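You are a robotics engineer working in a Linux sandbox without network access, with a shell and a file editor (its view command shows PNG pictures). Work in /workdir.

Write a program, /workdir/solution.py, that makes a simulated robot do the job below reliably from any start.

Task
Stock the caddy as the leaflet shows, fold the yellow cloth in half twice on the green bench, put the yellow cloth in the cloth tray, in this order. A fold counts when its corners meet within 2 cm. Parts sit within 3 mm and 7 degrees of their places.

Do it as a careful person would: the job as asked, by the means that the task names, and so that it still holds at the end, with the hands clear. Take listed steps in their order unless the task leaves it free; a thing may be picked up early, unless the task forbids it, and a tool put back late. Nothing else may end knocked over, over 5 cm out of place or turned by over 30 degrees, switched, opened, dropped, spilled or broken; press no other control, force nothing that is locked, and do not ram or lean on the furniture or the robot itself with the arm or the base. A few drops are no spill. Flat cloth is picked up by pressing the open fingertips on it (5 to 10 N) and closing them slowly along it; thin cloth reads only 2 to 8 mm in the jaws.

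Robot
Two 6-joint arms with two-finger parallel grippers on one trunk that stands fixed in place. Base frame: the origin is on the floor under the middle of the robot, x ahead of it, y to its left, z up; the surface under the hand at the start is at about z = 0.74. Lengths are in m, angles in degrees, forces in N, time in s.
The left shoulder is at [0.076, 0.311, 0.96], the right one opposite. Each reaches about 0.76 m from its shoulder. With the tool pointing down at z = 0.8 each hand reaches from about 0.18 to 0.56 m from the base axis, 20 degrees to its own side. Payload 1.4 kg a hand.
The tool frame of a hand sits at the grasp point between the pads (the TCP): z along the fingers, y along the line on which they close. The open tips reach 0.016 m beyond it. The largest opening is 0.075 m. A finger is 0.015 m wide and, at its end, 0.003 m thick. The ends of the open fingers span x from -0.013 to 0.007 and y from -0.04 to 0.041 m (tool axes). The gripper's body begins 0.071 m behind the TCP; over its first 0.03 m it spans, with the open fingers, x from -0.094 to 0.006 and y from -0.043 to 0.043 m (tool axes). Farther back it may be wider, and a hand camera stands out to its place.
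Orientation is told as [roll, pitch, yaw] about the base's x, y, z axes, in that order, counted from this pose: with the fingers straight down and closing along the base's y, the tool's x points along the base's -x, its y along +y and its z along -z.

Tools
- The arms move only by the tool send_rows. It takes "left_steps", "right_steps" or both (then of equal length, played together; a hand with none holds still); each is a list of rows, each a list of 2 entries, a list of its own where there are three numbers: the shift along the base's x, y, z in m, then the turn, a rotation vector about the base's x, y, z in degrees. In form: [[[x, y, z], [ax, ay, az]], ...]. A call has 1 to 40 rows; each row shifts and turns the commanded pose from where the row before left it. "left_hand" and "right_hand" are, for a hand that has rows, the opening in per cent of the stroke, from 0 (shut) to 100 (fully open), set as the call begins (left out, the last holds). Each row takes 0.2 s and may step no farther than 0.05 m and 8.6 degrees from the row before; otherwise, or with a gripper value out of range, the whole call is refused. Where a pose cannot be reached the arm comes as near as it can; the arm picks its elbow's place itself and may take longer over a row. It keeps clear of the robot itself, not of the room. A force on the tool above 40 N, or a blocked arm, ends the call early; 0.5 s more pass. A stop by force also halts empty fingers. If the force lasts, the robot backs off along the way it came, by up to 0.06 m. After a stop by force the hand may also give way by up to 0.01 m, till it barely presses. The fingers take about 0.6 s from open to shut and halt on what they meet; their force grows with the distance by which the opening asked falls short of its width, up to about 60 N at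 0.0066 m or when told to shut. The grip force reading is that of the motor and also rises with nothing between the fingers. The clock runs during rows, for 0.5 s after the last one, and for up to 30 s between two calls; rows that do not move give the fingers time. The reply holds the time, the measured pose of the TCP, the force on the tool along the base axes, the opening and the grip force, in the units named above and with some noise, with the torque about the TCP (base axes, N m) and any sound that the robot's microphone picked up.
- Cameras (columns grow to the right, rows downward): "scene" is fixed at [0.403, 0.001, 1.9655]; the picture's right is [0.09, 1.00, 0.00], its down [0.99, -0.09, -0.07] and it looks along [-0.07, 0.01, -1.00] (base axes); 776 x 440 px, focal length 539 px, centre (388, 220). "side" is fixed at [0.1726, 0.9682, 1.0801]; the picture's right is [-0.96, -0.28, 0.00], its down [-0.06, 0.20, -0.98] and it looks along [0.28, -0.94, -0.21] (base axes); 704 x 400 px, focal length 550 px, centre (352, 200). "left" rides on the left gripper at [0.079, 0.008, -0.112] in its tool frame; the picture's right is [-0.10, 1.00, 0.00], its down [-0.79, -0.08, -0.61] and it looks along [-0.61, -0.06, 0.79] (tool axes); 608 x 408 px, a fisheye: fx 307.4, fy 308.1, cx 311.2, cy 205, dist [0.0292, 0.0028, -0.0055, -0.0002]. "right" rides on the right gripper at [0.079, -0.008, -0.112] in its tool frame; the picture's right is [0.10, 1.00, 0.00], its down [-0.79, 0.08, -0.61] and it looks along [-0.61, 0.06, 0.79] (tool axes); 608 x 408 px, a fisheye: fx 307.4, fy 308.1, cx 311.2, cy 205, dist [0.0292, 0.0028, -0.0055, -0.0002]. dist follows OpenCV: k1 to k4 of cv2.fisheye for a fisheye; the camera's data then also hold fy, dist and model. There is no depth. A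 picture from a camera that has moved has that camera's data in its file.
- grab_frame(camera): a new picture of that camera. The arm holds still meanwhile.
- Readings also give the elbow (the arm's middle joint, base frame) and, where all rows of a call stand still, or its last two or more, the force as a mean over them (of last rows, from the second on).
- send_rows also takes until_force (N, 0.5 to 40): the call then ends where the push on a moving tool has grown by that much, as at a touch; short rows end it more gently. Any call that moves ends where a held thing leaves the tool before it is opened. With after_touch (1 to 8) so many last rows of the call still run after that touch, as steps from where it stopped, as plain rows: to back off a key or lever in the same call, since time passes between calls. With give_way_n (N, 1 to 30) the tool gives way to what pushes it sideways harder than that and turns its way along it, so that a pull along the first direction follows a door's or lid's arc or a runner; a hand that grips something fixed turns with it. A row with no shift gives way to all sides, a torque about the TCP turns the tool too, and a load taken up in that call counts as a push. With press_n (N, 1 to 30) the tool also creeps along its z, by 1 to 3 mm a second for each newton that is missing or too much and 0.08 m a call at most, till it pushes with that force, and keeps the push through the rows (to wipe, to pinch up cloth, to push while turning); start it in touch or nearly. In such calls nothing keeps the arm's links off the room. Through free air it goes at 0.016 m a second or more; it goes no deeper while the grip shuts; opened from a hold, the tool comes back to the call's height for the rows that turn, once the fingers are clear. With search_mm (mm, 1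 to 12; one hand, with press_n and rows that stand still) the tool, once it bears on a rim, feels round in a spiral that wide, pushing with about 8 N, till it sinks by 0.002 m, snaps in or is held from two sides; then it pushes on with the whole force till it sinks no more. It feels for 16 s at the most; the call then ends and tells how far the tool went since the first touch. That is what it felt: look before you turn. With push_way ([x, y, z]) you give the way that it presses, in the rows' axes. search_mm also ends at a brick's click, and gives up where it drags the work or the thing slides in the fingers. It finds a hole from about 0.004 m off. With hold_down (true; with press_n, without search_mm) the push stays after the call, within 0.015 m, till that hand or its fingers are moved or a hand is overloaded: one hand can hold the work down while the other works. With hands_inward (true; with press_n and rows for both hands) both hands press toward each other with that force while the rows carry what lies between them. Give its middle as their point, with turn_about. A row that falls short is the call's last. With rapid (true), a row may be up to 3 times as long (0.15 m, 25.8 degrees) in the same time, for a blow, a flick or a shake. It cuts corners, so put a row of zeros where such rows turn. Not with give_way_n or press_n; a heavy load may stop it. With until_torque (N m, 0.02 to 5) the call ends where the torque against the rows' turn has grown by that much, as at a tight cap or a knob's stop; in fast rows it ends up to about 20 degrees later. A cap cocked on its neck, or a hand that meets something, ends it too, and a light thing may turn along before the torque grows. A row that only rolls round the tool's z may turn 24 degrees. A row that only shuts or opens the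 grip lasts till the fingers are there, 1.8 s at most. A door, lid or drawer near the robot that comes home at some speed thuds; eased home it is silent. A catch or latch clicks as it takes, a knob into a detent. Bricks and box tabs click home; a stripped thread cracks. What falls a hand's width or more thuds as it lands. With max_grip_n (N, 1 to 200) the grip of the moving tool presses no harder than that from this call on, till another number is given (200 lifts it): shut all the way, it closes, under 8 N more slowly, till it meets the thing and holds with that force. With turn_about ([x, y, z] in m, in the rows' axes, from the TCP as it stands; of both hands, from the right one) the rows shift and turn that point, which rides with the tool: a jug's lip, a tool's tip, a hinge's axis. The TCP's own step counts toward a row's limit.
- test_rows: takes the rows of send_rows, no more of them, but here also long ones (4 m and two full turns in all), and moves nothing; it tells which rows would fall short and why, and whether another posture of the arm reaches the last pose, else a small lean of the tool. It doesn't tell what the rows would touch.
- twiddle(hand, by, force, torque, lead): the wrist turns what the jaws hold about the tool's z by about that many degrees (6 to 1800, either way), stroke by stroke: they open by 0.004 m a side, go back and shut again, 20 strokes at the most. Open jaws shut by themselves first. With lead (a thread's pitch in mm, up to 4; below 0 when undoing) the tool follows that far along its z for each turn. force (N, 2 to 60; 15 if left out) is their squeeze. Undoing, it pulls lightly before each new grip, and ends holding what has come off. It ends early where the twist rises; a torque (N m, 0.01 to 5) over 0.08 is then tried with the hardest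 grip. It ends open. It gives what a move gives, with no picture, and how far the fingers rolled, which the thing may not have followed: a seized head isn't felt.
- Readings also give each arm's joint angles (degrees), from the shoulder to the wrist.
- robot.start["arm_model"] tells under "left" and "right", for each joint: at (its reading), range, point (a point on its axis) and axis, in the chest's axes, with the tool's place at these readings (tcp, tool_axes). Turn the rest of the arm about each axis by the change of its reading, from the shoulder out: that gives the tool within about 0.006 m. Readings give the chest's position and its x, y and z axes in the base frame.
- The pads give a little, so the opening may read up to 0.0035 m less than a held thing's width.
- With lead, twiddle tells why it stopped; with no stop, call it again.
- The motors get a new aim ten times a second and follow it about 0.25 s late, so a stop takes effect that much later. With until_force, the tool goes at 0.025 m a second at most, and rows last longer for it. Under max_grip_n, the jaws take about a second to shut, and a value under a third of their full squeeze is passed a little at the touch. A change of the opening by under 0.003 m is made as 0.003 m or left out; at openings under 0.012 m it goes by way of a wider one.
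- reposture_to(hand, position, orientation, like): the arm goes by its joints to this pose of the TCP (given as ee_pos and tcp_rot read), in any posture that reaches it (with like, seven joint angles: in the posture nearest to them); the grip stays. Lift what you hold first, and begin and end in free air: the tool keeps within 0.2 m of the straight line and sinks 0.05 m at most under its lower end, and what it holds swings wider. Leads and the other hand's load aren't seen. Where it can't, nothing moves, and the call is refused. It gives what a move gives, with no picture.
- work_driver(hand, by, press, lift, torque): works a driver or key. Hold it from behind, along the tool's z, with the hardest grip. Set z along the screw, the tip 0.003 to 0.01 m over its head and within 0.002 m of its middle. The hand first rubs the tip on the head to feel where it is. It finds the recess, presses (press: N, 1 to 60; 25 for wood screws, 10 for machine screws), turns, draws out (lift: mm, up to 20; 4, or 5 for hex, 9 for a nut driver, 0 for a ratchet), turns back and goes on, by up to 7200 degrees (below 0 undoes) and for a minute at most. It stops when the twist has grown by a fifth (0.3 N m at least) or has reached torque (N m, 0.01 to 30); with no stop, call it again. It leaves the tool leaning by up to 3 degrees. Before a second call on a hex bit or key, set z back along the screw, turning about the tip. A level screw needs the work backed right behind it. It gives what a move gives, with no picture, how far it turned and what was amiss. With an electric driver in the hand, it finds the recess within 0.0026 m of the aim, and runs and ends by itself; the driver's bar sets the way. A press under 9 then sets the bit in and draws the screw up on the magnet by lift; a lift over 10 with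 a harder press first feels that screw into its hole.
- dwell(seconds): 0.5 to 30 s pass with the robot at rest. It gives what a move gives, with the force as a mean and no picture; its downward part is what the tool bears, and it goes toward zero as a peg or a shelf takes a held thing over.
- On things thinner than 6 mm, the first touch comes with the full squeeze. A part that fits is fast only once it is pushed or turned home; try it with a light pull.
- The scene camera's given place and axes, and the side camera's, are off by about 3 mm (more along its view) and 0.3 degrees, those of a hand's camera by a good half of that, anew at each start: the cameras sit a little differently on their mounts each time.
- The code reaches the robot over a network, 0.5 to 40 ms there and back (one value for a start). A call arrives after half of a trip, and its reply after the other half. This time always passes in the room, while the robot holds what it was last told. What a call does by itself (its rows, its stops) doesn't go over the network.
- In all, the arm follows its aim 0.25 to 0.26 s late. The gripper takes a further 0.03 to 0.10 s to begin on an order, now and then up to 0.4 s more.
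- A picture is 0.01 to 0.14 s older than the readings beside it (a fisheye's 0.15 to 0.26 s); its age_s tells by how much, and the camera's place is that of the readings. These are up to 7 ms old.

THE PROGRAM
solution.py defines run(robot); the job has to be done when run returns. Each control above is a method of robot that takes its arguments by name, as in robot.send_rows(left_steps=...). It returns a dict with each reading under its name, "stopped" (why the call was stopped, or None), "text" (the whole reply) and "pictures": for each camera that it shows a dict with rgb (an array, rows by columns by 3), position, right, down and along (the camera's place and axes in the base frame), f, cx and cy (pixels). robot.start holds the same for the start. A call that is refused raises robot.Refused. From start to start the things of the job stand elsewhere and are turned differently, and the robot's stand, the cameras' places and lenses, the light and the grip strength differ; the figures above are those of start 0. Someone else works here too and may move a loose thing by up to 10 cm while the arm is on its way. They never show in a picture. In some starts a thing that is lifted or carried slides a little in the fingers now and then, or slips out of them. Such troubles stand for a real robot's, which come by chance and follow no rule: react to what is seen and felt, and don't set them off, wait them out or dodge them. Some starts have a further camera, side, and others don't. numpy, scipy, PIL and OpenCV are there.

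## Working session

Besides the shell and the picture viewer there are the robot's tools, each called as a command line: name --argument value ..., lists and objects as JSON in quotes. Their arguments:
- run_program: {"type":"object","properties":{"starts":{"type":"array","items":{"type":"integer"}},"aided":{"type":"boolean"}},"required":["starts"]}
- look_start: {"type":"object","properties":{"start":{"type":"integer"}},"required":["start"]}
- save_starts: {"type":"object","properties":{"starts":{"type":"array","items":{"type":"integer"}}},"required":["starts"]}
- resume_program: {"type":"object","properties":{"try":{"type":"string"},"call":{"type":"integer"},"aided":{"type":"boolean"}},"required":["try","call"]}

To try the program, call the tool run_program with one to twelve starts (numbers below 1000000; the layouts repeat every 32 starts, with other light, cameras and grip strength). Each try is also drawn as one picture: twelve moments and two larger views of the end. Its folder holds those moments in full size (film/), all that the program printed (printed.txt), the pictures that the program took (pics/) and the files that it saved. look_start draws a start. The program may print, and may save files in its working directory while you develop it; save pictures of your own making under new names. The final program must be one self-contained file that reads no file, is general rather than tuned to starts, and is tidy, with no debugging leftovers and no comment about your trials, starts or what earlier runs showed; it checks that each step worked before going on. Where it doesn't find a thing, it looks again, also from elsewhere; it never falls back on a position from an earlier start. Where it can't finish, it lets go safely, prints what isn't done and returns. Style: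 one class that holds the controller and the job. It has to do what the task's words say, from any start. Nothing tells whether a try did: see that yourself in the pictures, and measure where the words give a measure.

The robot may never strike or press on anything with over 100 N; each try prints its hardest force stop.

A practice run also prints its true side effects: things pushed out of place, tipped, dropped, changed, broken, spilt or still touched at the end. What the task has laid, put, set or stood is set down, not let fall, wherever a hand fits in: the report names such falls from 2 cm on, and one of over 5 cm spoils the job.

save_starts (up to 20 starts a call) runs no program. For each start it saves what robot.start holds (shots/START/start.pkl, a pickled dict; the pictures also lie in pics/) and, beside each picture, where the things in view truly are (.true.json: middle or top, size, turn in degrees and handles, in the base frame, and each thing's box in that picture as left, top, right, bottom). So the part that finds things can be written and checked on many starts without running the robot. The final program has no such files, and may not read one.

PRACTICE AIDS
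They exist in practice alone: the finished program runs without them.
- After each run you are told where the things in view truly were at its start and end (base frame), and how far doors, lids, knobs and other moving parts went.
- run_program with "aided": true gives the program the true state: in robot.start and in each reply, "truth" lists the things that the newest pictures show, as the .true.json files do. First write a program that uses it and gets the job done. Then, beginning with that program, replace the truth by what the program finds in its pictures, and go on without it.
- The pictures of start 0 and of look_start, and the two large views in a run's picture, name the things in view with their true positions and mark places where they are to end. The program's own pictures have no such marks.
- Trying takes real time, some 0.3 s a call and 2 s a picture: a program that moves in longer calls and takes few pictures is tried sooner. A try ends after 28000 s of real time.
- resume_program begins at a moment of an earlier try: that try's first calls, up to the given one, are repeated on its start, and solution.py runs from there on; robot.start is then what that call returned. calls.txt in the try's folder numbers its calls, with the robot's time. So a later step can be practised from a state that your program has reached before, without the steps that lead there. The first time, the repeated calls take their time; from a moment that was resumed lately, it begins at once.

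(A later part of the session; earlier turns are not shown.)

View /workdir/v/a.png

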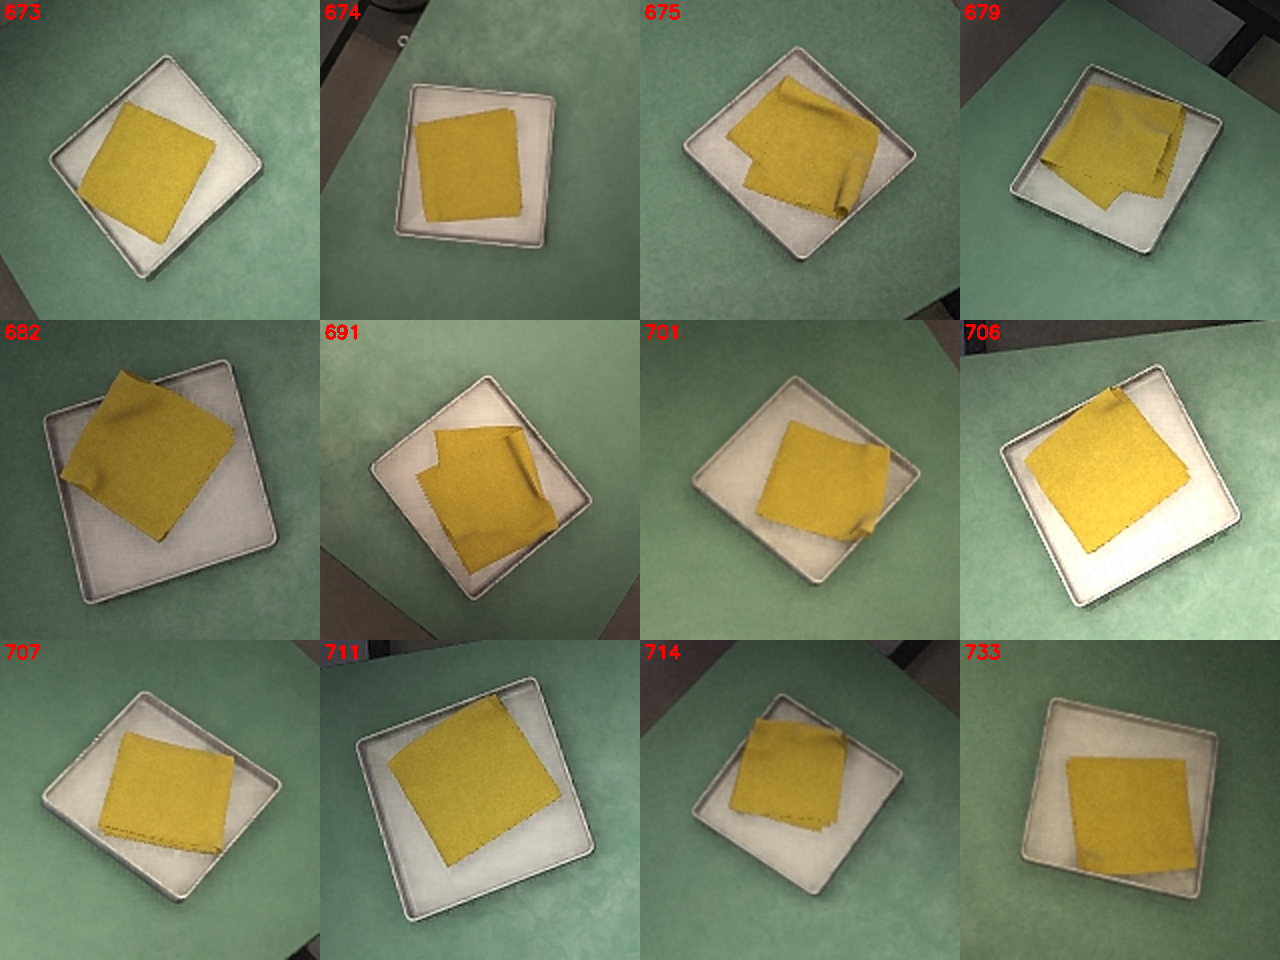

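```bash
cd /workdir/runs; for d in 048* 049* 050*; do echo -n "${d#*_start}: "; grep -h "PINCH left" $d/log.txt | sed -E 's/.*left soft 0 firm ([0-9.-]+).*right soft 0 firm ([0-9.-]+).*/\1\/\2/' | tr '\n' ' '; grep -h "PINCH [0-9]" $d/log.txt | awk '{printf "s%s ", $4}'; grep -o "FOLD2 [0-9]*" $d/printed.txt; done 2>&1 | column -c 200; grep -n "P\[" ../src/[a-d]*.py ../src/f_main.py | cut -c1-60 | wc -l; sed -n 1,120p ../src/a_geometry.py
```

```text
9
"""Stock the caddy, fold the yellow cloth in half twice and lay it in the cloth tray.

The things are found by their colours and located by fitting their edges in the pictures.
One Kalman filter holds their places together with the errors of the arms and cameras, so
every picture also calibrates the arm that took it. Lengths are in m and angles in radians,
except in the tables of shapes, which are in mm.
"""
import contextlib
import itertools
import re
from types import SimpleNamespace as Bag

import cv2
import numpy as np
from numpy.linalg import inv, norm
from scipy.spatial import cKDTree
from scipy.spatial.transform import Rotation

MM = 0.001
DEG = np.pi / 180
TABLE = 0.74
CELL = 4 * MM
UP = np.array([0.0, 0.0, 1.0])
HANDS = ("left", "right")


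# ---------------------------------------------------------------- poses

def rot_x(angle):
    c, s = np.cos(angle), np.sin(angle)
    return np.array([[1, 0, 0], [0, c, -s], [0, s, c]])


def rot_y(angle):
    c, s = np.cos(angle), np.sin(angle)
    return np.array([[c, 0, s], [0, 1, 0], [-s, 0, c]])


def rot_z(angle):
    c, s = np.cos(angle), np.sin(angle)
    return np.array([[c, -s, 0], [s, c, 0], [0, 0, 1]])


def turn(vector):
    return cv2.Rodrigues(np.asarray(vector, float))[0]


def turn_vector(matrix):
    return Rotation.from_matrix(matrix).as_rotvec()


def pose(position=(0, 0, 0), rotation=np.eye(3)):
    frame = np.eye(4)
    frame[:3, :3], frame[:3, 3] = rotation, position
    return frame


def apply(frame, points):
    return np.asarray(points) @ frame[:3, :3].T + frame[:3, 3]


def shifted(frame, shift):
    return pose(shift) @ frame


def nudge(twist):
    return pose(twist[:3], turn(twist[3:]))


def difference(start, end):
    """The twist, in the axes of start, that nudges start onto end."""
    step = inv(start) @ end
    return np.r_[step[:3, 3], turn_vector(step[:3, :3])]


def blend(start, end, share):
    return start @ nudge(share * difference(start, end))


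def unit(vector):
    return vector / np.maximum(norm(vector, axis=-1, keepdims=True), 1e-9)


def bearing(vector):
    return np.arctan2(vector[1], vector[0])


def heading_vector(angle):
    return np.array([np.cos(angle), np.sin(angle), 0.0])


def wrap(angle, period=2 * np.pi):
    return (angle + period / 2) % period - period / 2


def lattice(*axes):
    return np.stack(np.meshgrid(*axes, indexing="ij"), -1).reshape(-1, len(axes))


# ---------------------------------------------------------------- the arms

SHOULDER = {"left": np.array([0.06, 0.3, 0.96]), "right": np.array([0.06, -0.3, 0.96])}
SHOULDER_LINK, UPPER_ARM, FOREARM, WRIST_LINK = 0.02, 0.264, (0.245, 0.06), 0.0739
WRIST_TO_TCP = np.array([0.044, 0.0, 0.1663])
FINGERS_DOWN = np.diag([-1.0, 1.0, -1.0])
JOINT_LOW = np.array([-140, -80, -66, -84, -84, -114]) * DEG
JOINT_HIGH = np.array([140, 114, 82, 84, 84, 114]) * DEG
JOINT_LAG = np.array([0.25, 0.65, 0.45, 0.45, 0.35, 0.3]) * DEG
JOINT_STIFFNESS = np.array([80.0, 80.0, 80.0, 10.0, 10.0, 10.0])
STROKE = 0.075
FINGER_TIP = 0.016


def chain(hand, q):
    """The tool's pose, and each joint's axis and a point on it."""
    base = rot_z(q[0])
    pitch = base @ rot_y(q[1] + q[2] + q[3])
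    shoulder = SHOULDER[hand] + SHOULDER_LINK * base[:, 0]
    elbow = shoulder + UPPER_ARM * (base @ rot_y(q[1]))[:, 2]
    knuckle = elbow + base @ rot_y(q[1] + q[2]) @ (FOREARM[0], 0, FOREARM[1])bash: column: command not found
```

```bash
cd /workdir/runs; for d in 048* 049* 050*; do echo -n "${d#*_start}: "; grep -h "PINCH left" $d/log.txt | sed -E 's/.*left soft 0 firm ([0-9.-]+).*right soft 0 firm ([0-9.-]+).*/\1\/\2/' | tr '\n' ' '; grep -h "PINCH [0-9]" $d/log.txt | awk '{printf "s%s ", $4}'; grep -o "FOLD2 [0-9]*" $d/printed.txt; done 2>&1; head -1 048*/log.txt | grep -o "'name.*" | sort | uniq -c; cd ../dev; timeout 100 python tab6.py 048
```

```text
554: 578: 2.0/2.1 3.5/2.9 FOLD2 11
579: 2.0/2.0 3.4/2.7 FOLD2 12
583: 2.4/2.4 3.7/3.7 FOLD2 11
605: 2.1/2.6 3.4/5.0 FOLD2 9
610: 2.4/2.2 4.2/2.9 FOLD2 11
611: 1.9/2.2 3.7/2.8 FOLD2 10
615: 2.0/2.0 3.7/3.4 FOLD2 30
637: 2.1/2.1 3.9/2.7 FOLD2 11
642: 2.2/2.2 3.6/2.6 FOLD2 15
643: 2.2/2.2 3.6/2.9 FOLD2 46
647: 2.1/2.1 0.0/0.0 5.1/3.1 FOLD2 12
669: 2.0/2.0 1.8/2.4 FOLD2 87
673: 2.0/2.0 4.1/2.9 s3.5 FOLD2 7
674: 2.0/2.0 3.2/3.0 s4.4 FOLD2 13
675: 2.0/2.0 8.3/5.9 s2.6 FOLD2 87
679: 1.9/2.2 1.9/3.5 s5.1 FOLD2 69
682: 2.4/2.1 3.0/3.2 s3.2 FOLD2 14
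691: 2.0/2.0 1.9/2.7 s3.2 FOLD2 75
701: 2.1/2.1 3.4/3.2 s3.2 FOLD2 16
706: 2.0/2.0 2.3/5.6 s4.6 FOLD2 15
707: 2.3/2.0 2.9/2.9 s3.2 FOLD2 12
711: 2.0/2.7 2.7/4.3 s5.1 FOLD2 8
714: 2.0/2.2 8.5/2.9 s3.4 FOLD2 40
733: 2.0/2.0 3.0/4.0 s5.0 FOLD2 14Traceback (most recent call last):
  File "/workdir/dev/tab6.py", line 12, in <module>
    out+=' z %s'%(C('lifted')[[3,0,1,2],2]-740).astype(int)
                  ~^^^^^^^^^^
  File "/workdir/dev/tab6.py", line 6, in <lambda>
    C=lambda t,i=0:np.array(ast.literal_eval(re.search(r'\[\[.*?\]\]',g('CLOTH '+t)[i]).group(0)),float)
                                                                      ~~~~~~~~~~~~~^^^
IndexError: list index out of range
```

```bash
cd /workdir; grep -l "no way to take" runs/*/log.txt; cp src/e_cloth.py dev/e_cloth_50.txt; cp src/c_core.py dev/c_core_50.txt; cp src/d_caddy.py dev/d_caddy_50.txt; sed -n 120,413p src/a_geometry.py
```

```text
runs/038_start10/log.txt
runs/038_start19/log.txt
runs/038_start3/log.txt
runs/039_start10/log.txt
    knuckle = elbow + base @ rot_y(q[1] + q[2]) @ (FOREARM[0], 0, FOREARM[1])
    wrist = knuckle + WRIST_LINK * pitch[:, 0]
    rotation = pitch @ rot_z(q[4]) @ rot_x(q[5]) @ rot_y(np.pi / 2)
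    axes = [UP, base[:, 1], base[:, 1], base[:, 1], pitch[:, 2], rotation[:, 2]]
    points = [SHOULDER[hand], shoulder, elbow, knuckle, wrist, wrist]
    return pose(wrist + rotation @ WRIST_TO_TCP, rotation), np.array(axes), np.array(points)


def forward(hand, q):
    return chain(hand, q)[0]


def levers(hand, q, point):
    """How a point that rides with the tool moves with each joint, one row a joint."""
    tool, axes, points = chain(hand, q)
    return np.cross(axes, apply(tool, point) - points)


def inverse(hand, tool):
    """The joint angles for a pose; out of reach, those of a pose near it with a joint at its limit."""
    wrist = apply(tool, -WRIST_TO_TCP) - SHOULDER[hand]
    azimuth = bearing(wrist)
    r = rot_z(-azimuth) @ tool[:3, :3] @ rot_y(-np.pi / 2)
    pitch = np.arctan2(-r[2, 0], r[0, 0])
    out = norm(wrist[:2]) - SHOULDER_LINK - WRIST_LINK * np.cos(pitch)
    up = wrist[2] + WRIST_LINK * np.sin(pitch)
    fore, crook = np.hypot(*FOREARM), np.arctan2(*FOREARM)
    bend = np.arccos(np.clip((out ** 2 + up ** 2 - UPPER_ARM ** 2 - fore ** 2) / (2 * UPPER_ARM * fore), -1, 1))
    elbow = np.clip(bend - crook, JOINT_LOW[2], JOINT_HIGH[2])
    shoulder = np.arctan2(out, up) - np.arctan2(fore * np.sin(elbow + crook), UPPER_ARM + fore * np.cos(elbow + crook))
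    return np.clip([azimuth, shoulder, elbow, wrap(pitch - shoulder - elbow), np.arcsin(np.clip(r[1, 0], -1, 1)),
                    np.arctan2(-r[1, 2], r[1, 1])], JOINT_LOW, JOINT_HIGH)


def joint_margin(q):
    return min((q - JOINT_LOW).min(), (JOINT_HIGH - q).min())


def leaning(heading, tilt):
    """The tool's axes with the fingers leaning from straight down toward a heading."""
    return rot_z(heading) @ rot_y(-tilt) @ FINGERS_DOWN


def read_tool(reply, hand):
    angles = Rotation.from_euler("xyz", reply[hand + "_tcp_rot"], degrees=True)
    return pose(reply[hand + "_ee_pos"], angles.as_matrix() @ FINGERS_DOWN)


def row_between(start, end):
    return np.array([end[:3, 3] - start[:3, 3], turn_vector(end[:3, :3] @ start[:3, :3].T) / DEG])


def straight(hand, start, end, count=None):
    """Joint angles along the straight way between two poses."""
    count = count or int(norm(end[:3, 3] - start[:3, 3]) / 0.03) + 1
    return [inverse(hand, blend(start, end, k / count)) for k in range(1, count + 1)]


# The gripper in its tool frame, in mm: a finger as (z, back edge, thickness), the rest as boxes.
FINGER = np.array([[-66, -97, 25], [-55, -97, 25], [-45, -78, 23], [-30, -52, 17], [-10, -35, 9], [16, -13, 3]])
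FINGER_FRONT = 7
HAND_BOXES = np.array([[[-97, -50, -108], [7, 50, -64]],
                       [[-80, -36, -215], [-8, 36, -108]],
                       [[7, -19, -135], [91, 19, -100]]])
HAND_CAMERA = np.array([0.079, 0.0, -0.112])


def hand_distance(points, opening):
    """Distance from the gripper of points given in its tool frame."""
    points = points / MM
    x, y, z = points[..., 0], abs(points[..., 1]) - opening / MM / 2, points[..., 2]
    back, thickness = (np.interp(z, FINGER[:, 0], FINGER[:, k]) for k in (1, 2))
    gaps = [np.stack([np.maximum(0.75 * (back - x), x - FINGER_FRONT), np.maximum(-y, y - thickness),
                      np.maximum(FINGER[0, 0] - z, z - FINGER[-1, 0])], -1)]
    gaps += [np.maximum(low - points, points - high) for low, high in HAND_BOXES]
    gaps = np.array(gaps)
    return (norm(np.maximum(gaps, 0), axis=-1) + np.minimum(gaps.max(-1), 0)).min(0) * MM


def body_margin(hand, tool):
    """How far the hand's camera and fingers stay outside the zone round the robot's own body."""
    margins = []
    for point, keep_off in ((apply(tool, HAND_CAMERA), 0.0), (tool[:3, 3], -0.02)):
        margins += [max(point[0] - 0.195, point[2] - 0.935) - keep_off,
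                    norm(point[:2] - SHOULDER[hand][:2]) - 0.115, norm(point[:2]) - 0.17]
    back = apply(tool, lattice((-0.09,), (-0.045, 0.045), (-0.07, -0.215)))
    return min(*margins, np.max([back[:, 0] - 0.14, abs(back[:, 1]) - 0.17, back[:, 2] - 0.96], 0).min())


def hand_hulls(opening):
    """Corners of convex pieces that together cover the gripper, in its tool frame."""
    hulls = [lattice(*box.T) for box in HAND_BOXES]
    for side, k in itertools.product((-1, 1), range(len(FINGER) - 1)):
        hulls.append(np.array([[x, side * (opening / MM / 2 + y), z] for z, back, thickness in FINGER[k:k + 2]
                               for x in (back, FINGER_FRONT) for y in (0, thickness)]))
    return [hull * MM for hull in hulls]


SHUT_HAND, OPEN_HAND = (np.concatenate(hand_hulls(opening)) for opening in (0, STROKE))


def hand_corners(opening):
    return SHUT_HAND + opening / STROKE * (OPEN_HAND - SHUT_HAND)


def hands_apart(first, second):
    """The gap between two grippers at these poses."""
    return min(hand_distance(apply(inv(a) @ b, SHUT_HAND), 0).min() for a, b in ((first, second), (second, first)))


def strain_of(hand, tool, opening, obstacles):
    """How awkward a pose of a hand is; infinite if it is out of reach or too tight."""
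    heights = apply(tool, hand_corners(opening))[:, 2] - TABLE
    aloof = body_margin(hand, tool)
    if heights.min() < 2 * MM or aloof <= 0:
        return np.inf
    q = inverse(hand, tool)
    margin = min(joint_margin(q), joint_margin(inverse(hand, shifted(tool, 0.04 * UP))))
    if margin < 1.5 * DEG:
        return np.inf
    near = obstacles[norm(obstacles - tool[:3, 3], axis=1) < 0.2]
    room = min(hand_distance(apply(inv(tool), near), opening).min(initial=1), heights[:8 * len(HAND_BOXES)].min())
    if room < MM:
        return np.inf
    sight = np.linspace(apply(tool, HAND_CAMERA), tool[:3, 3] - 0.03 * UP, 12)[:-2]
    blocked = norm(near[:, None] - sight, axis=2).min(initial=1) < 12 * MM
    return (10 * MM / room) ** 2 + (12 * MM / aloof) ** 2 + (8 * DEG / margin) ** 2 + blocked + norm(q[4:]) ** 2 / 2


def arm_hulls(hand, q, opening):
    """Corners of convex pieces that together cover an arm, in the base frame."""
    tool, _, joints = chain(hand, q)
    cube = lattice(*[(-0.04, 0.04)] * 3) @ rot_z(q[0]).T
    return ([apply(tool, hull) for hull in hand_hulls(opening)]
            + [np.r_[start + cube, end + cube] for start, end in zip(joints[1:4], joints[2:5])])


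# ---------------------------------------------------------------- the things

def solid(profile, at=(0, 0), half=None, bore=None, marks=None):
    """An upright solid from its (radius, height) profile: round, or a box grown by the radius.

    marks lists the profile's corners that show as lines even where they are not on the outline.
    """
    return Bag(profile=np.array(profile) * MM, at=np.array(at) * MM, marks=marks,
               half=None if half is None else np.array(half) * MM, bore=None if bore is None else bore * MM)


def distance(shape, points):
    """Roughly the signed distance of points from a shape, which is a list of solids."""
    nearest = np.full(points.shape[:-1], np.inf)
    for part in shape:
        x, y, z = points[..., 0] - part.at[0], points[..., 1] - part.at[1], points[..., 2]
        r = np.hypot(x, y) if part.half is None else np.maximum(abs(x) - part.half[0], abs(y) - part.half[1])
        side = r - np.interp(z, part.profile[:, 1], part.profile[:, 0])
        if part.bore is not None:
            side = np.maximum(side, part.bore - r)
        ends = np.maximum(part.profile[0, 1] - z, z - part.profile[-1, 1])
        nearest = np.minimum(nearest, np.maximum(side, ends))
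    return nearest


def midpoints(start, end, step):
    count = max(1, round(norm(end - start) / step))
    return start + (np.arange(count)[:, None] + 0.5) / count * (end - start)


def loop(part, radius, height, step):
    """Points round a solid at one height, and the level directions that point out of it."""
    if part.half is None:
        count = max(4, round(2 * np.pi * radius / step))
        angles = 2 * np.pi * np.arange(count) / count
        out = np.c_[np.cos(angles), np.sin(angles)]
        points = radius * out
    else:
        corners = np.array([[1, 1], [-1, 1], [-1, -1], [1, -1]]) * (part.half + radius)
        sides = [midpoints(corners[k - 1], corners[k], step) for k in range(4)]
        out = np.repeat([[1, 0], [0, 1], [-1, 0], [0, -1]], [len(side) for side in sides], 0)
        points = np.concatenate(sides)
    return np.c_[points + part.at, np.full(len(points), height)], np.c_[out, np.zeros(len(out))]


def skin(shape, step):
    """Evenly spread points on a shape's outside, and their normals."""
    points, normals = [], []
    for part in shape:
        inner = part.bore if part.bore is not None else 0.0 if part.half is None else -part.half.min()
        outline = np.r_[part.profile, [[inner, part.profile[-1, 1]]]]
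        for start, end in zip(outline, outline[1:]):
            outward, upward = unit(end - start)[::-1] * (1, -1)
            for radius, height in midpoints(start, end, step):
                ring, out = loop(part, radius, height, step)
                points.append(ring)
                normals.append(outward * out + upward * UP)
    points, normals = np.concatenate(points), np.concatenate(normals)
    bare = distance(shape, points + 0.5 * MM * normals) > 0
    return points[bare], normals[bare]


def edges(shape, eye, step):
    """Points on the creases, marks and outlines of a shape as seen from eye, and their directions."""
    points, directions = [], []

    def add_line(start, end):
        points.append(midpoints(start, end, step))
        directions.append(np.tile(unit(end - start), (len(points[-1]), 1)))

    for part in shape:
        low, high = part.profile[0, 1], part.profile[-1, 1]
        toward = eye[:2] - part.at
        slopes = np.diff(np.r_[[[0, low]], part.profile, [[0, high]]], axis=0)
        bores = [] if part.bore is None else [(part.bore, low), (part.bore, high)]
        for k, (radius, height) in enumerate([*part.profile, *bores]):
            ring, out = loop(part, radius, height, step)
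            if part.marks is not None and k not in part.marks:
                before, after = (rise * (out[:, :2] @ toward - radius) - run * (eye[2] - height)
                                 for run, rise in slopes[k:k + 2])
                ring, out = ring[before * after < 0], out[before * after < 0]
            points.append(ring)
            directions.append(np.cross(UP, out))
        for (r0, z0), (r1, z1) in zip(part.profile, part.profile[1:]):
            if part.half is not None:
                for sign in lattice((-1, 1), (-1, 1)) if part.marks is None else ():
                    add_line(np.r_[part.at + sign * (part.half + r0), z0], np.r_[part.at + sign * (part.half + r1), z1])
            elif z1 - z0 > MM:
                cosine = (r0 + (r1 - r0) * (eye[2] - z0) / (z1 - z0)) / max(norm(toward), 1e-9)
                for side in (-1, 1) if abs(cosine) < 1 else ():
                    out = heading_vector(bearing(toward) + side * np.arccos(cosine))
                    add_line(np.r_[part.at, z0] + r0 * out, np.r_[part.at, z1] + r1 * out)
    return np.concatenate(points), np.concatenate(directions)


def hidden(points, eye, bodies):
    """Which points lie behind any of the bodies, each a (kind, pose), as seen from eye."""
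    rays = unit(eye - points)
    steps = np.r_[np.arange(1.2, 40, 1.2), np.arange(40, 200, 3)] * MM
    covered = np.zeros(len(points), bool)
    for kind, frame in bodies:
        offset = apply(frame, kind.middle) - points
        passing = norm(offset - rays * np.maximum((offset * rays).sum(1, keepdims=True), 0), axis=1)
        near = np.flatnonzero((passing < kind.reach) & ~covered)
        probes = apply(inv(frame), points[near, None] + steps[:, None] * rays[near, None])
        covered[near] = (distance(kind.shape, probes.astype(np.float32)) < -0.25 * MM).any(1)
    return covered


def kind_of(shape, paint, step=5 * MM, squeeze=45, outline=None, **more):
    """A kind of thing. paint lists (colour, lowest, highest) bands of its surface, the telling one first.

    A thing with confusing inner edges has an outline: a plainer shape, which is measured by colour alone.
    """
    points, normals = skin(shape, step)
    low, high = points.min(0), points.max(0)
    foot = shape[0].profile[:, 0].max() + (np.zeros(2) if shape[0].half is None else shape[0].half)
    bands = [(colour, (points[:, 2] >= start * MM) & (points[:, 2] <= end * MM)) for colour, start, end in paint]
    return Bag(shape=shape, points=points, normals=normals, bands=bands, middle=(low + high) / 2,
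               reach=norm(high - low) / 2 + step, height=high[2], round=shape[0].half is None,
               half=np.maximum(high, -low)[:2], foot=foot, squeeze=squeeze, outline=outline, **more)


FLOOR, RIM, WALL = 10.5, 33.5, 3
ITEMS = {
    "tissue pack": kind_of(
        [solid([(0, 0), (0, 70)], half=(9.9, 25.9))],
        [("blue", 0, 71)], socket=(60, 30), holds=(54, 60, 66)),
    "dropper bottle": kind_of(
        [solid([(14.2, 0), (15.8, 2), (15.8, 25), (15.8, 50.5), (8.3, 63.5)], marks=(2, 3)),
         solid([(9.6, 63.5), (9.6, 77.5)], marks=(0,)), solid([(4.9, 77.5), (4.9, 95)], marks=())],
        [("brown", 51, 63), ("murky", 0, 24), ("label", 26, 49), ("black", 64, 96)], socket=(0, 30), holds=(47, 52)),
    "air blower": kind_of(
        [solid([(18.5, 0), (21.3, 2.7), (21.3, 50.7), (18.7, 62.8), (7.8, 74.6)], marks=()),
         solid([(5.4, 74.6), (1.7, 115)], marks=(0,))],
        [("red", 0, 73)], squeeze=17, socket=(-66, 30), holds=(49, 54)),
    "finger cot jar": kind_of(
        [solid([(18.8, 0), (18.8, 49)], marks=()), solid([(19.8, 49), (19.8, 60)])],
        [("orange", 50, 61), ("label", 0, 48)], socket=(60, -34.3), holds=(50, 56)),
    "swab tube": kind_of(
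        [solid([(10.8, 0), (10.8, 63)], marks=()), solid([(11.8, 63), (11.8, 78)])],
        [("green", 64, 79), ("label", 38, 60)], step=4 * MM, socket=(0, -34.3), holds=(67, 73)),
    "inspection torch": kind_of(
        [solid([(8.7, 0), (8.7, 53.6)], marks=()), solid([(10.5, 53.6), (10.5, 70)])],
        [("purple", 0, 52), ("white", 69.5, 71)], step=4 * MM, socket=(-66, -34.3), holds=(58, 65)),
}
LEAFLET_STEPS = (("tissue pack", "dropper bottle", "air blower"), ("finger cot jar", "swab tube", "inspection torch"))
BORES = {"dropper bottle": 17.3, "air blower": 22.7, "finger cot jar": 20.2, "swab tube": 12.2, "inspection torch": 10.1}
CADDY = kind_of(
    [solid([(0, 0), (0, FLOOR)], half=(97.8, 63.6)),
     solid([(WALL, FLOOR), (WALL, RIM)], ITEMS["tissue pack"].socket, half=(11.2, 27.2), bore=0),
     *(solid([(bore + WALL, FLOOR), (bore + WALL, RIM)], ITEMS[name].socket, bore=bore) for name, bore in BORES.items())],
    [("grey", 0, 40)], step=9 * MM)
TRAY = kind_of(
    [solid([(0, 0), (0, 4)], half=(104, 104), marks=()), solid([(4.4, 0), (4.4, 22)], half=(104, 104), bore=0)],
    [("white", 0, 30)], step=16 * MM, outline=[solid([(4.4, 0), (4.4, 22)], half=(104, 104), marks=())])
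KINDS = {"caddy": CADDY, "tray": TRAY, **ITEMS}
```

```bash
cd /workdir; cat src/b_vision.py
```

```text
# ---------------------------------------------------------------- pictures

# A tone is (log red/green, log blue/green, log brightness), each less that of the bench. A colour is
# a streak in the first two, from its pale end to its deep one, with a width and a range of brightness.
COLOURS = {
    "bench": ((0, 0), (0, 0), 0.07, -0.8, 0.35), "grey": ((0.2, 0.11), (0.25, 0.21), 0.07, -1.5, 1.3),
    "white": ((0.2, 0.11), (0.23, 0.2), 0.1, 0.2, 1.5), "label": ((0.19, 0.07), (0.13, 0.31), 0.09, -0.8, 0.4),
    "black": ((0.07, 0.04), (0.25, 0.11), 0.17, -3, -0.65), "murky": ((0.02, -0.04), (0.42, -0.19), 0.12, -1.9, -0.6),
    "brown": ((0.35, -0.04), (0.74, -0.34), 0.13, -2, -0.45), "yellow": ((0.32, -0.42), (0.34, -0.9), 0.17, -1, 0.7),
    "orange": ((0.7, -0.28), (0.9, -1.0), 0.14, -0.9, 0.6), "red": ((0.72, -0.02), (1.27, -0.16), 0.15, -1.8, 0.1),
    "purple": ((0.16, 0.3), (0.54, 0.81), 0.11, -1.6, -0.3), "blue": ((-0.06, 0.45), (-0.38, 0.91), 0.17, -1.5, 0.4),
    "green": ((-0.22, -0.14), (-0.58, -0.39), 0.11, -1.2, 0.3),
}


def likeness(tones, colour, shade=0.0):
    """How well tones match a colour, from 0 to 1. shade is how much darker it may be than in the open."""
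    pale, deep, width, darkest, brightest = COLOURS[colour]
    red, blue, light = tones[..., 0] - pale[0], tones[..., 1] - pale[1], tones[..., 2]
    dr, db = deep[0] - pale[0], deep[1] - pale[1]
    depth = np.clip((red * dr + blue * db) / (dr ** 2 + db ** 2 + 1e-9), 0, 1)
    aside = np.maximum(np.hypot(red - depth * dr, blue - depth * db) - width, 0)
    return np.exp(-((aside / 0.04) ** 2 + ((light - np.clip(light, darkest - shade, brightest)) / 0.15) ** 2) / 2)


def camera_pose(picture):
    return pose(picture["position"], Rotation.from_matrix(
        np.array([picture["right"], picture["down"], picture["along"]]).T).as_matrix())


def view_of(picture, usual_tone):
    """A picture made ready for measuring. usual_tone stands in where little of the bench shows."""
    rgb = picture["rgb"].astype(np.float32)
    logs = np.log(cv2.GaussianBlur(rgb, (0, 0), 0.8) + 8)
    tones = np.dstack([logs[..., 0] - logs[..., 1], logs[..., 2] - logs[..., 1], logs.mean(2)])
    bench = (tones[..., 0] < -0.1) & (tones[..., 0] > -0.42) & (tones[..., 1] < 0.02) & (tones[..., 2] > 3.5)
    tone = np.median(tones[bench], 0) if bench.sum() > 4000 else usual_tone
    tones -= tone
    weight, light = (cv2.blur(cv2.blur(layer.astype(np.float32), (61, 61)), (61, 61))
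                     for layer in (bench, bench * tones[..., 2]))
    tones[..., 2] -= light / (weight + 0.01)
    return Bag(image=cv2.GaussianBlur(np.log(rgb + 20), (0, 0), 0.6), tones=tones, tone=tone,
               clear=np.ones(bench.shape, np.uint8), pose=camera_pose(picture), shade=0.0,
               focal=np.array([picture["f"], picture.get("fy", picture["f"])]),
               centre=np.array([picture["cx"], picture["cy"]]),
               fisheye=np.array(picture["dist"]) if picture.get("model") == "fisheye" else None)


def pixels(view, points):
    """Where points, given in the camera's axes, show in its picture."""
    if view.fisheye is None:
        return points[..., :2] / np.maximum(points[..., 2:], 1e-3) * view.focal + view.centre
    aside = np.maximum(np.hypot(points[..., 0], points[..., 1]), 1e-9)
    angle = np.minimum(np.arctan2(aside, points[..., 2]), 1.5)
    bent = angle * np.polyval([*view.fisheye[::-1], 1], angle ** 2)
    return points[..., :2] * (bent / aside)[..., None] * view.focal + view.centre


def project(view, points):
    return pixels(view, apply(inv(view.pose), points))


def sample(image, spots):
    """The image's values at pixel positions of any shape; zero outside it."""
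    flat = spots.reshape(-1, 2).astype(np.float32)
    padded = np.resize(flat, (len(flat) // 1024 + 1, 1024, 2)) if len(flat) else np.zeros((1, 1024, 2), np.float32)
    values = cv2.remap(image, padded, None, cv2.INTER_LINEAR).reshape(-1, *image.shape[2:])
    return values[:len(flat)].reshape(spots.shape[:-1] + image.shape[2:])


def mask_out(view, hulls):
    """Marks the picture's rim and what lies behind convex pieces, given by their corners, as not clear."""
    for corners in hulls:
        points = corners[:, None] + np.linspace(0, 1, 7)[:, None, None, None] * (corners - corners[:, None])
        points = apply(inv(view.pose), points.reshape(-1, 3))
        points = points[unit(points)[:, 2] > 0.3]
        if len(points):
            cv2.fillConvexPoly(view.clear, cv2.convexHull(pixels(view, points).astype(np.int32)), 0)
    if view.fisheye is not None:
        view.clear &= cv2.circle(np.zeros_like(view.clear), tuple(int(c) for c in view.centre), 340, 1, -1)
    view.clear = cv2.erode(view.clear, np.ones((9, 9), np.uint8), borderValue=0)


def colour_support(view, kind, points, normals, shifts=0, seen=True):
    """How well the colours agree with a kind whose skin lies at points, which may hold many placings."""
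    spots = project(view, points) + shifts
    weights = np.maximum((unit(view.pose[:3, 3] - points) * normals).sum(-1) - 0.15, 0) * seen
    total = weights.sum(-1) + 1e-6
    weights = weights * sample(view.clear, spots)
    tones = sample(view.tones, spots)
    matches, shares = [], []
    for colour, band in kind.bands:
        area = weights[..., band].sum(-1)
        matches.append((weights[..., band] * likeness(tones[..., band, :], colour, view.shade)).sum(-1) / (area + 1e-6))
        shares.append(np.minimum(area / total, 0.15) + 1e-6)
    logs = (np.log(np.array(matches) + 0.1) * shares).sum(0) / np.sum(shares, 0)
    return (np.exp(logs) - 0.1) * np.minimum(weights.sum(-1) / total / 0.3, 1)


def contrast(kind, change):
    """The size of a change in the log image, counting colour more than brightness."""
    light = change.mean(-1, keepdims=True)
    return np.sqrt(light[..., 0] ** 2 * (not kind.outline) + 3 * ((change - light) ** 2).sum(-1))


def firmness(slope):
    return slope ** 2 / (slope ** 2 + 0.04 ** 2)


def visible_edges(view, kind, frame, others):
    """The visible edge points in the kind's frame, their pixels, their normals there, and the share in view."""
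    eye = view.pose[:3, 3]
    step = 4 * norm(eye - apply(frame, kind.middle)) / view.focal[0]
    points, directions = edges(kind.outline or kind.shape, apply(inv(frame), eye), max(step, kind.reach / 25))
    own = ~hidden(apply(frame, points), eye, [(kind, frame)])
    points, directions = points[own], directions[own]
    spots = project(view, apply(frame, points))
    along = unit(project(view, apply(frame, points + 1e-4 * directions)) - spots)
    keep = sample(view.clear, spots) > 0
    keep[keep] = ~hidden(apply(frame, points[keep]), eye, others)
    return points[keep], spots[keep], along[keep, ::-1] * (-1, 1), keep.sum() / max(len(keep), 1)


def nearest_edges(offsets, slopes, expected, spread):
    """On each profile across an edge, the firm step nearest to where it is expected, and its weight."""
    peaks = (slopes[:, 1:-1] >= slopes[:, :-2]) & (slopes[:, 1:-1] > slopes[:, 2:])
    merit = peaks * firmness(slopes[:, 1:-1]) * np.exp(-0.5 * ((offsets[1:-1] - expected[:, None]) / spread) ** 2)
    row, best = np.arange(len(slopes)), merit.argmax(1)
    before, top, after = (slopes[row, best + k] for k in range(3))
    fine = np.clip(0.25 * (before - after) / np.minimum(before - 2 * top + after, -1e-9), -0.25, 0.25)
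    return offsets[best + 1] + fine, merit[row, best]


def best_shift(view, kind, frame, spots, normals, radius):
    """The shift in the picture, within a radius, at which a kind's edges and colours agree best."""
    span = np.arange(-radius, radius + 0.1, max(1.0, radius / 24))
    shifts = lattice(span, span)
    shifts = shifts[norm(shifts, axis=1) <= radius, None]
    few = slice(None, None, len(spots) // 150 + 1)
    at, across = spots[few] + shifts, normals[few]
    support = firmness(contrast(kind, sample(view.image, at + across) - sample(view.image, at - across)) / 2)
    merit = (support * sample(view.clear, at)).mean(1) * (1 - 0.2 * (norm(shifts[:, 0], axis=1) / radius) ** 2)
    likely = np.argsort(-merit)[:150]
    colours = colour_support(view, kind, apply(frame, kind.points), kind.normals @ frame[:3, :3].T, shifts[likely])
    return shifts[likely[np.argmax(merit[likely] * (0.3 + colours))], 0]


def register(view, kind, frame, covariance, others):
    """Fits a kind's edges to the picture, starting from a pose with the covariance of its twist.

    Gives None if too little of it would show; else the twist found, its covariance, the share
    of the thing that is in view, and how well its edges and colours agree with the picture.
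    """
    twist, information, offsets = np.zeros(6), inv(covariance), np.arange(-7, 7.1, 0.5)
    for stage, spread in enumerate((None, 2.5, 1.6, 1.0)):
        placed = frame @ nudge(twist)
        points, spots, normals, share = visible_edges(view, kind, placed, others)
        if len(points) < (10 if share > 0.15 else 30):
            return None
        moved = [project(view, apply(frame @ nudge(twist + step), points)) for step in 1e-5 * np.eye(6)]
        jacobian = np.stack([((there - spots) * normals).sum(1) / 1e-5 for there in moved], 1)
        if stage == 0:
            radius = 3.5 * np.sqrt(np.percentile(((jacobian @ covariance) * jacobian).sum(1), 80))
            if radius > 3:
                shift = best_shift(view, kind, placed, spots, normals, min(radius, 60))
                weighted = jacobian.T / len(points)
                twist = np.linalg.solve(information + weighted @ jacobian, weighted @ (normals @ shift))
            continue
        line = spots[:, None] + np.arange(-7.5, 7.6, 0.5)[:, None] * normals[:, None]
        beside = normals[:, None, ::-1] * (-1, 1)
        profile = sum(sample(view.image, line + k * beside) for k in (-1.5, 0, 1.5)) / 3
        slopes, start = contrast(kind, profile[:, 2:] - profile[:, :-2]), twist
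        for _ in range(3):
            found, weights = nearest_edges(offsets, slopes, jacobian @ (twist - start), spread)
            weighted = jacobian.T * weights
            posterior = inv(information + weighted @ jacobian)
            twist = posterior @ weighted @ (found + jacobian @ start)
    placed = frame @ nudge(twist)
    points = apply(placed, kind.points)
    colours = colour_support(view, kind, points, kind.normals @ placed[:3, :3].T,
                             seen=~hidden(points, view.pose[:3, 3], others))
    return Bag(twist=twist, covariance=posterior, pose=placed, share=share, edges=weights.mean(),
               quality=weights.mean() * np.sqrt(max(colours, 0)), surprise=np.sqrt(twist @ information @ twist))


def convincing(fit, least=0.33):
    return fit is not None and fit.edges > 0.42 and fit.quality > least


def resting(kind, lying):
    """A kind's poses on the bench about the vertical through its middle: upright, or on its side."""
    if not lying:
        yaws = [0] if kind.round else np.arange(0, 90 if kind is TRAY else 180, 7.5) * DEG
        return [pose(TABLE * UP, rot_z(yaw)) for yaw in yaws]
    return [pose((TABLE + kind.half[0]) * UP, rot_z(yaw) @ rot_y(np.pi / 2)) @ pose(-kind.middle[2] * UP)
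            for yaw in np.arange(0, 360, 12) * DEG]


def resting_doubt(frame, shift, yaw, tipping=0.2 * DEG):
    """The covariance of the twist of a thing that rests on the bench, but only roughly at this pose."""
    axes = np.kron(np.eye(2), frame[:3, :3])
    return axes.T @ np.diag(np.square([shift, shift, 0.08 * tipping, tipping, tipping, yaw])) @ axes


def on_bench(view, points):
    """The share of the clear ones among points, along their last axis but one, that show bench or cloth."""
    spots = project(view, points)
    clear, tones = sample(view.clear, spots), sample(view.tones, spots)
    return (clear * np.maximum(likeness(tones, "bench"), likeness(tones, "yellow"))).sum(-1) / (clear.sum(-1) + 1)


def detect(view, kind, places, others, lying=False):
    """The best convincing fit of a kind that rests on the bench near any of the places, or None."""
    large = kind in (CADDY, TRAY)
    offsets = np.c_[places, np.zeros(len(places))]
    radius = kind.reach if lying else norm(kind.half) if not kind.round else kind.half[0]
    ring = np.array([heading_vector(angle) for angle in np.arange(0, 360, 18) * DEG])
    surround = np.minimum(on_bench(view, offsets[:, None] + (radius + 10 * MM) * ring + TABLE * UP) / 0.55, 1)
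    core = offsets[:, None] + 0.6 * kind.half.min() * ring[::4] + TABLE * UP
    core = core + UP * (kind.half[0] if lying else kind.middle[2] * np.linspace(0.5, 1.8, 5)[:, None])
    promising = (surround > 0.5) & (on_bench(view, core) < (0.3 if large else 0.7))
    offsets, surround = offsets[promising], surround[promising]
    few = np.random.default_rng(0).permutation(len(kind.points))[:50 if large else 140]
    sketch = Bag(bands=[(colour, band[few]) for colour, band in kind.bands])
    frames, merits, fits = resting(kind, lying), [], []
    for frame in frames:
        merits.append(surround * colour_support(view, sketch, apply(frame, kind.points[few]) + offsets[:, None],
                                                kind.normals[few] @ frame[:3, :3].T))
        if not lying and not kind.round:
            margin = apply(frame, loop(kind.shape[0], 16 * MM, 0, kind.reach / 3)[0])
            merits[-1] *= 0.5 + 0.5 * on_bench(view, margin + offsets[:, None])
    merits = np.array(merits)
    for _ in range(6):
        if merits.size == 0 or merits.max() < 0.2:
            break
        which, where = np.unravel_index(merits.argmax(), merits.shape)
        merits[:, norm(offsets - offsets[where], axis=1) < 0.3 * kind.reach] = 0
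        for spin in (0, 180) if kind is CADDY else (0,) if kind.round else (0, -15, 15, -30, 30):
            frame = pose(offsets[where], rot_z(spin * DEG)) @ frames[which]
            yaw = 0.01 * DEG if kind.round and not lying else 6 * DEG
            fit = register(view, kind, frame, resting_doubt(frame, 4 * MM, yaw), others)
            if convincing(fit, 0.47) and fit.share > 0.4 and not overlaps(kind, fit.pose, others):
                fits.append(fit)
    return max(fits, key=lambda fit: fit.quality, default=None)


def overlaps(kind, frame, others):
    middle = apply(frame, kind.middle)
    return any((abs(apply(inv(there), middle)[:2]) < other.half + 0.4 * kind.half.min()).all()
               and abs(apply(inv(there), middle)[2]) < other.height + 0.04 for other, there in others)


def table_map(view, layer, height=TABLE, cell=CELL):
    """A layer of the picture laid out on a level plane, and the place of each of its cells."""
    xs, ys = np.arange(0.1, 1.1, cell), np.arange(-0.85, 0.85, cell)
    places = lattice(xs, ys, [height]).reshape(len(xs), len(ys), 3)
    return sample(layer.astype(np.float32), project(view, places)), places


def room_map(view, *colours):
    """A function that tells how far places lie within the part of the bench that shows these colours; outside, below 0."""
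    layer, places = table_map(view, np.max([likeness(view.tones, colour) for colour in colours], 0) * view.clear)
    inside = cv2.medianBlur((layer > 0.15).astype(np.uint8), 5)
    depth = CELL * (cv2.distanceTransform(inside, cv2.DIST_L2, 5) - cv2.distanceTransform(1 - inside, cv2.DIST_L2, 5))
    return lambda points: sample(depth, (points[..., 1::-1] - places[0, 0, 1::-1]) / CELL)


def largest_patch(mask):
    count, labels, stats, _ = cv2.connectedComponentsWithStats(mask.astype(np.uint8))
    return labels == 1 + stats[1:, cv2.CC_STAT_AREA].argmax() if count > 1 else np.zeros(mask.shape, bool)


def find_leaflet(view, others):
    """The four corners of the leaflet that leans back behind the work, foot first, or None."""
    paper, places = table_map(view, likeness(view.tones, "white") * view.clear)
    bench = largest_patch(table_map(view, likeness(view.tones, "bench"))[0] > 0.5).astype(np.uint8)
    cv2.fillConvexPoly(bench, cv2.convexHull(cv2.findNonZero(bench)), 1)
    paper = (paper > 0.3) & (places[..., 0] > 0.56) & (bench > 0)
    for kind, frame in others:
        paper &= (abs(apply(inv(frame), places)[..., :2]) > kind.half + 0.012).any(-1)
    paper = largest_patch(cv2.morphologyEx(paper.astype(np.uint8), cv2.MORPH_CLOSE, np.ones((5, 5), np.uint8)))
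    if paper.sum() < 300:
        return None
    hull = cv2.approxPolyDP(cv2.convexHull(places[paper][:, :2].astype(np.float32)), 0.008, True)[:, 0]
    sides = [(a, b) for a, b in zip(hull, np.roll(hull, -1, 0)) if a[1] - b[1] > max(1.7 * abs(a[0] - b[0]), 0.12)]
    if not sides:
        return None
    foot = np.c_[np.array(min(sides, key=lambda side: side[0][0] + side[1][0])), [TABLE] * 2]
    return np.r_[foot, foot + 0.125 * np.cross(UP, unit(foot[1] - foot[0])) + 0.265 * UP]


def cloth_patch(view):
    """The yellow cloth on the bench: its area, the points of its outline with their normals, and which are in clear view."""
    cell = CELL / 2
    yellow, places = table_map(view, likeness(view.tones, "yellow", view.shade), TABLE + MM, cell)
    clear = table_map(view, view.clear, TABLE + MM, cell)[0] > 0.99
    patch = cv2.morphologyEx(((yellow > 0.5) & clear).astype(np.uint8), cv2.MORPH_CLOSE, np.ones((3, 3), np.uint8))
    contours = cv2.findContours(patch, cv2.RETR_EXTERNAL, cv2.CHAIN_APPROX_NONE)[0]
    areas = np.array([cv2.contourArea(contour) * cell ** 2 for contour in contours])
    if areas.max(initial=0) < 0.001:
        return None
    kept = np.flatnonzero(areas > (0.5 if view.fisheye is None else 0.05) * areas.max())
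    columns, rows = np.concatenate([contours[k][:, 0] for k in kept]).T
    free = cv2.erode(clear.astype(np.uint8), np.ones((5, 5), np.uint8))[rows, columns] > 0
    slopes = np.gradient(cv2.GaussianBlur(patch.astype(np.float32), (0, 0), 2))
    normals = -unit(np.c_[slopes[0][rows, columns], slopes[1][rows, columns], np.zeros(len(rows))])
    return Bag(area=areas[kept].sum(), rim=places[rows, columns] + cell / 2 * normals, normals=normals, free=free)


def corners_of(patch):
    """The corners of the box round a patch of cloth, anticlockwise from the near right one."""
    box = np.c_[cv2.boxPoints(cv2.minAreaRect(patch.rim[:, :2].astype(np.float32))), [TABLE] * 4]
    return box[np.argsort([wrap(bearing(corner - box.mean(0))) for corner in box])]
```

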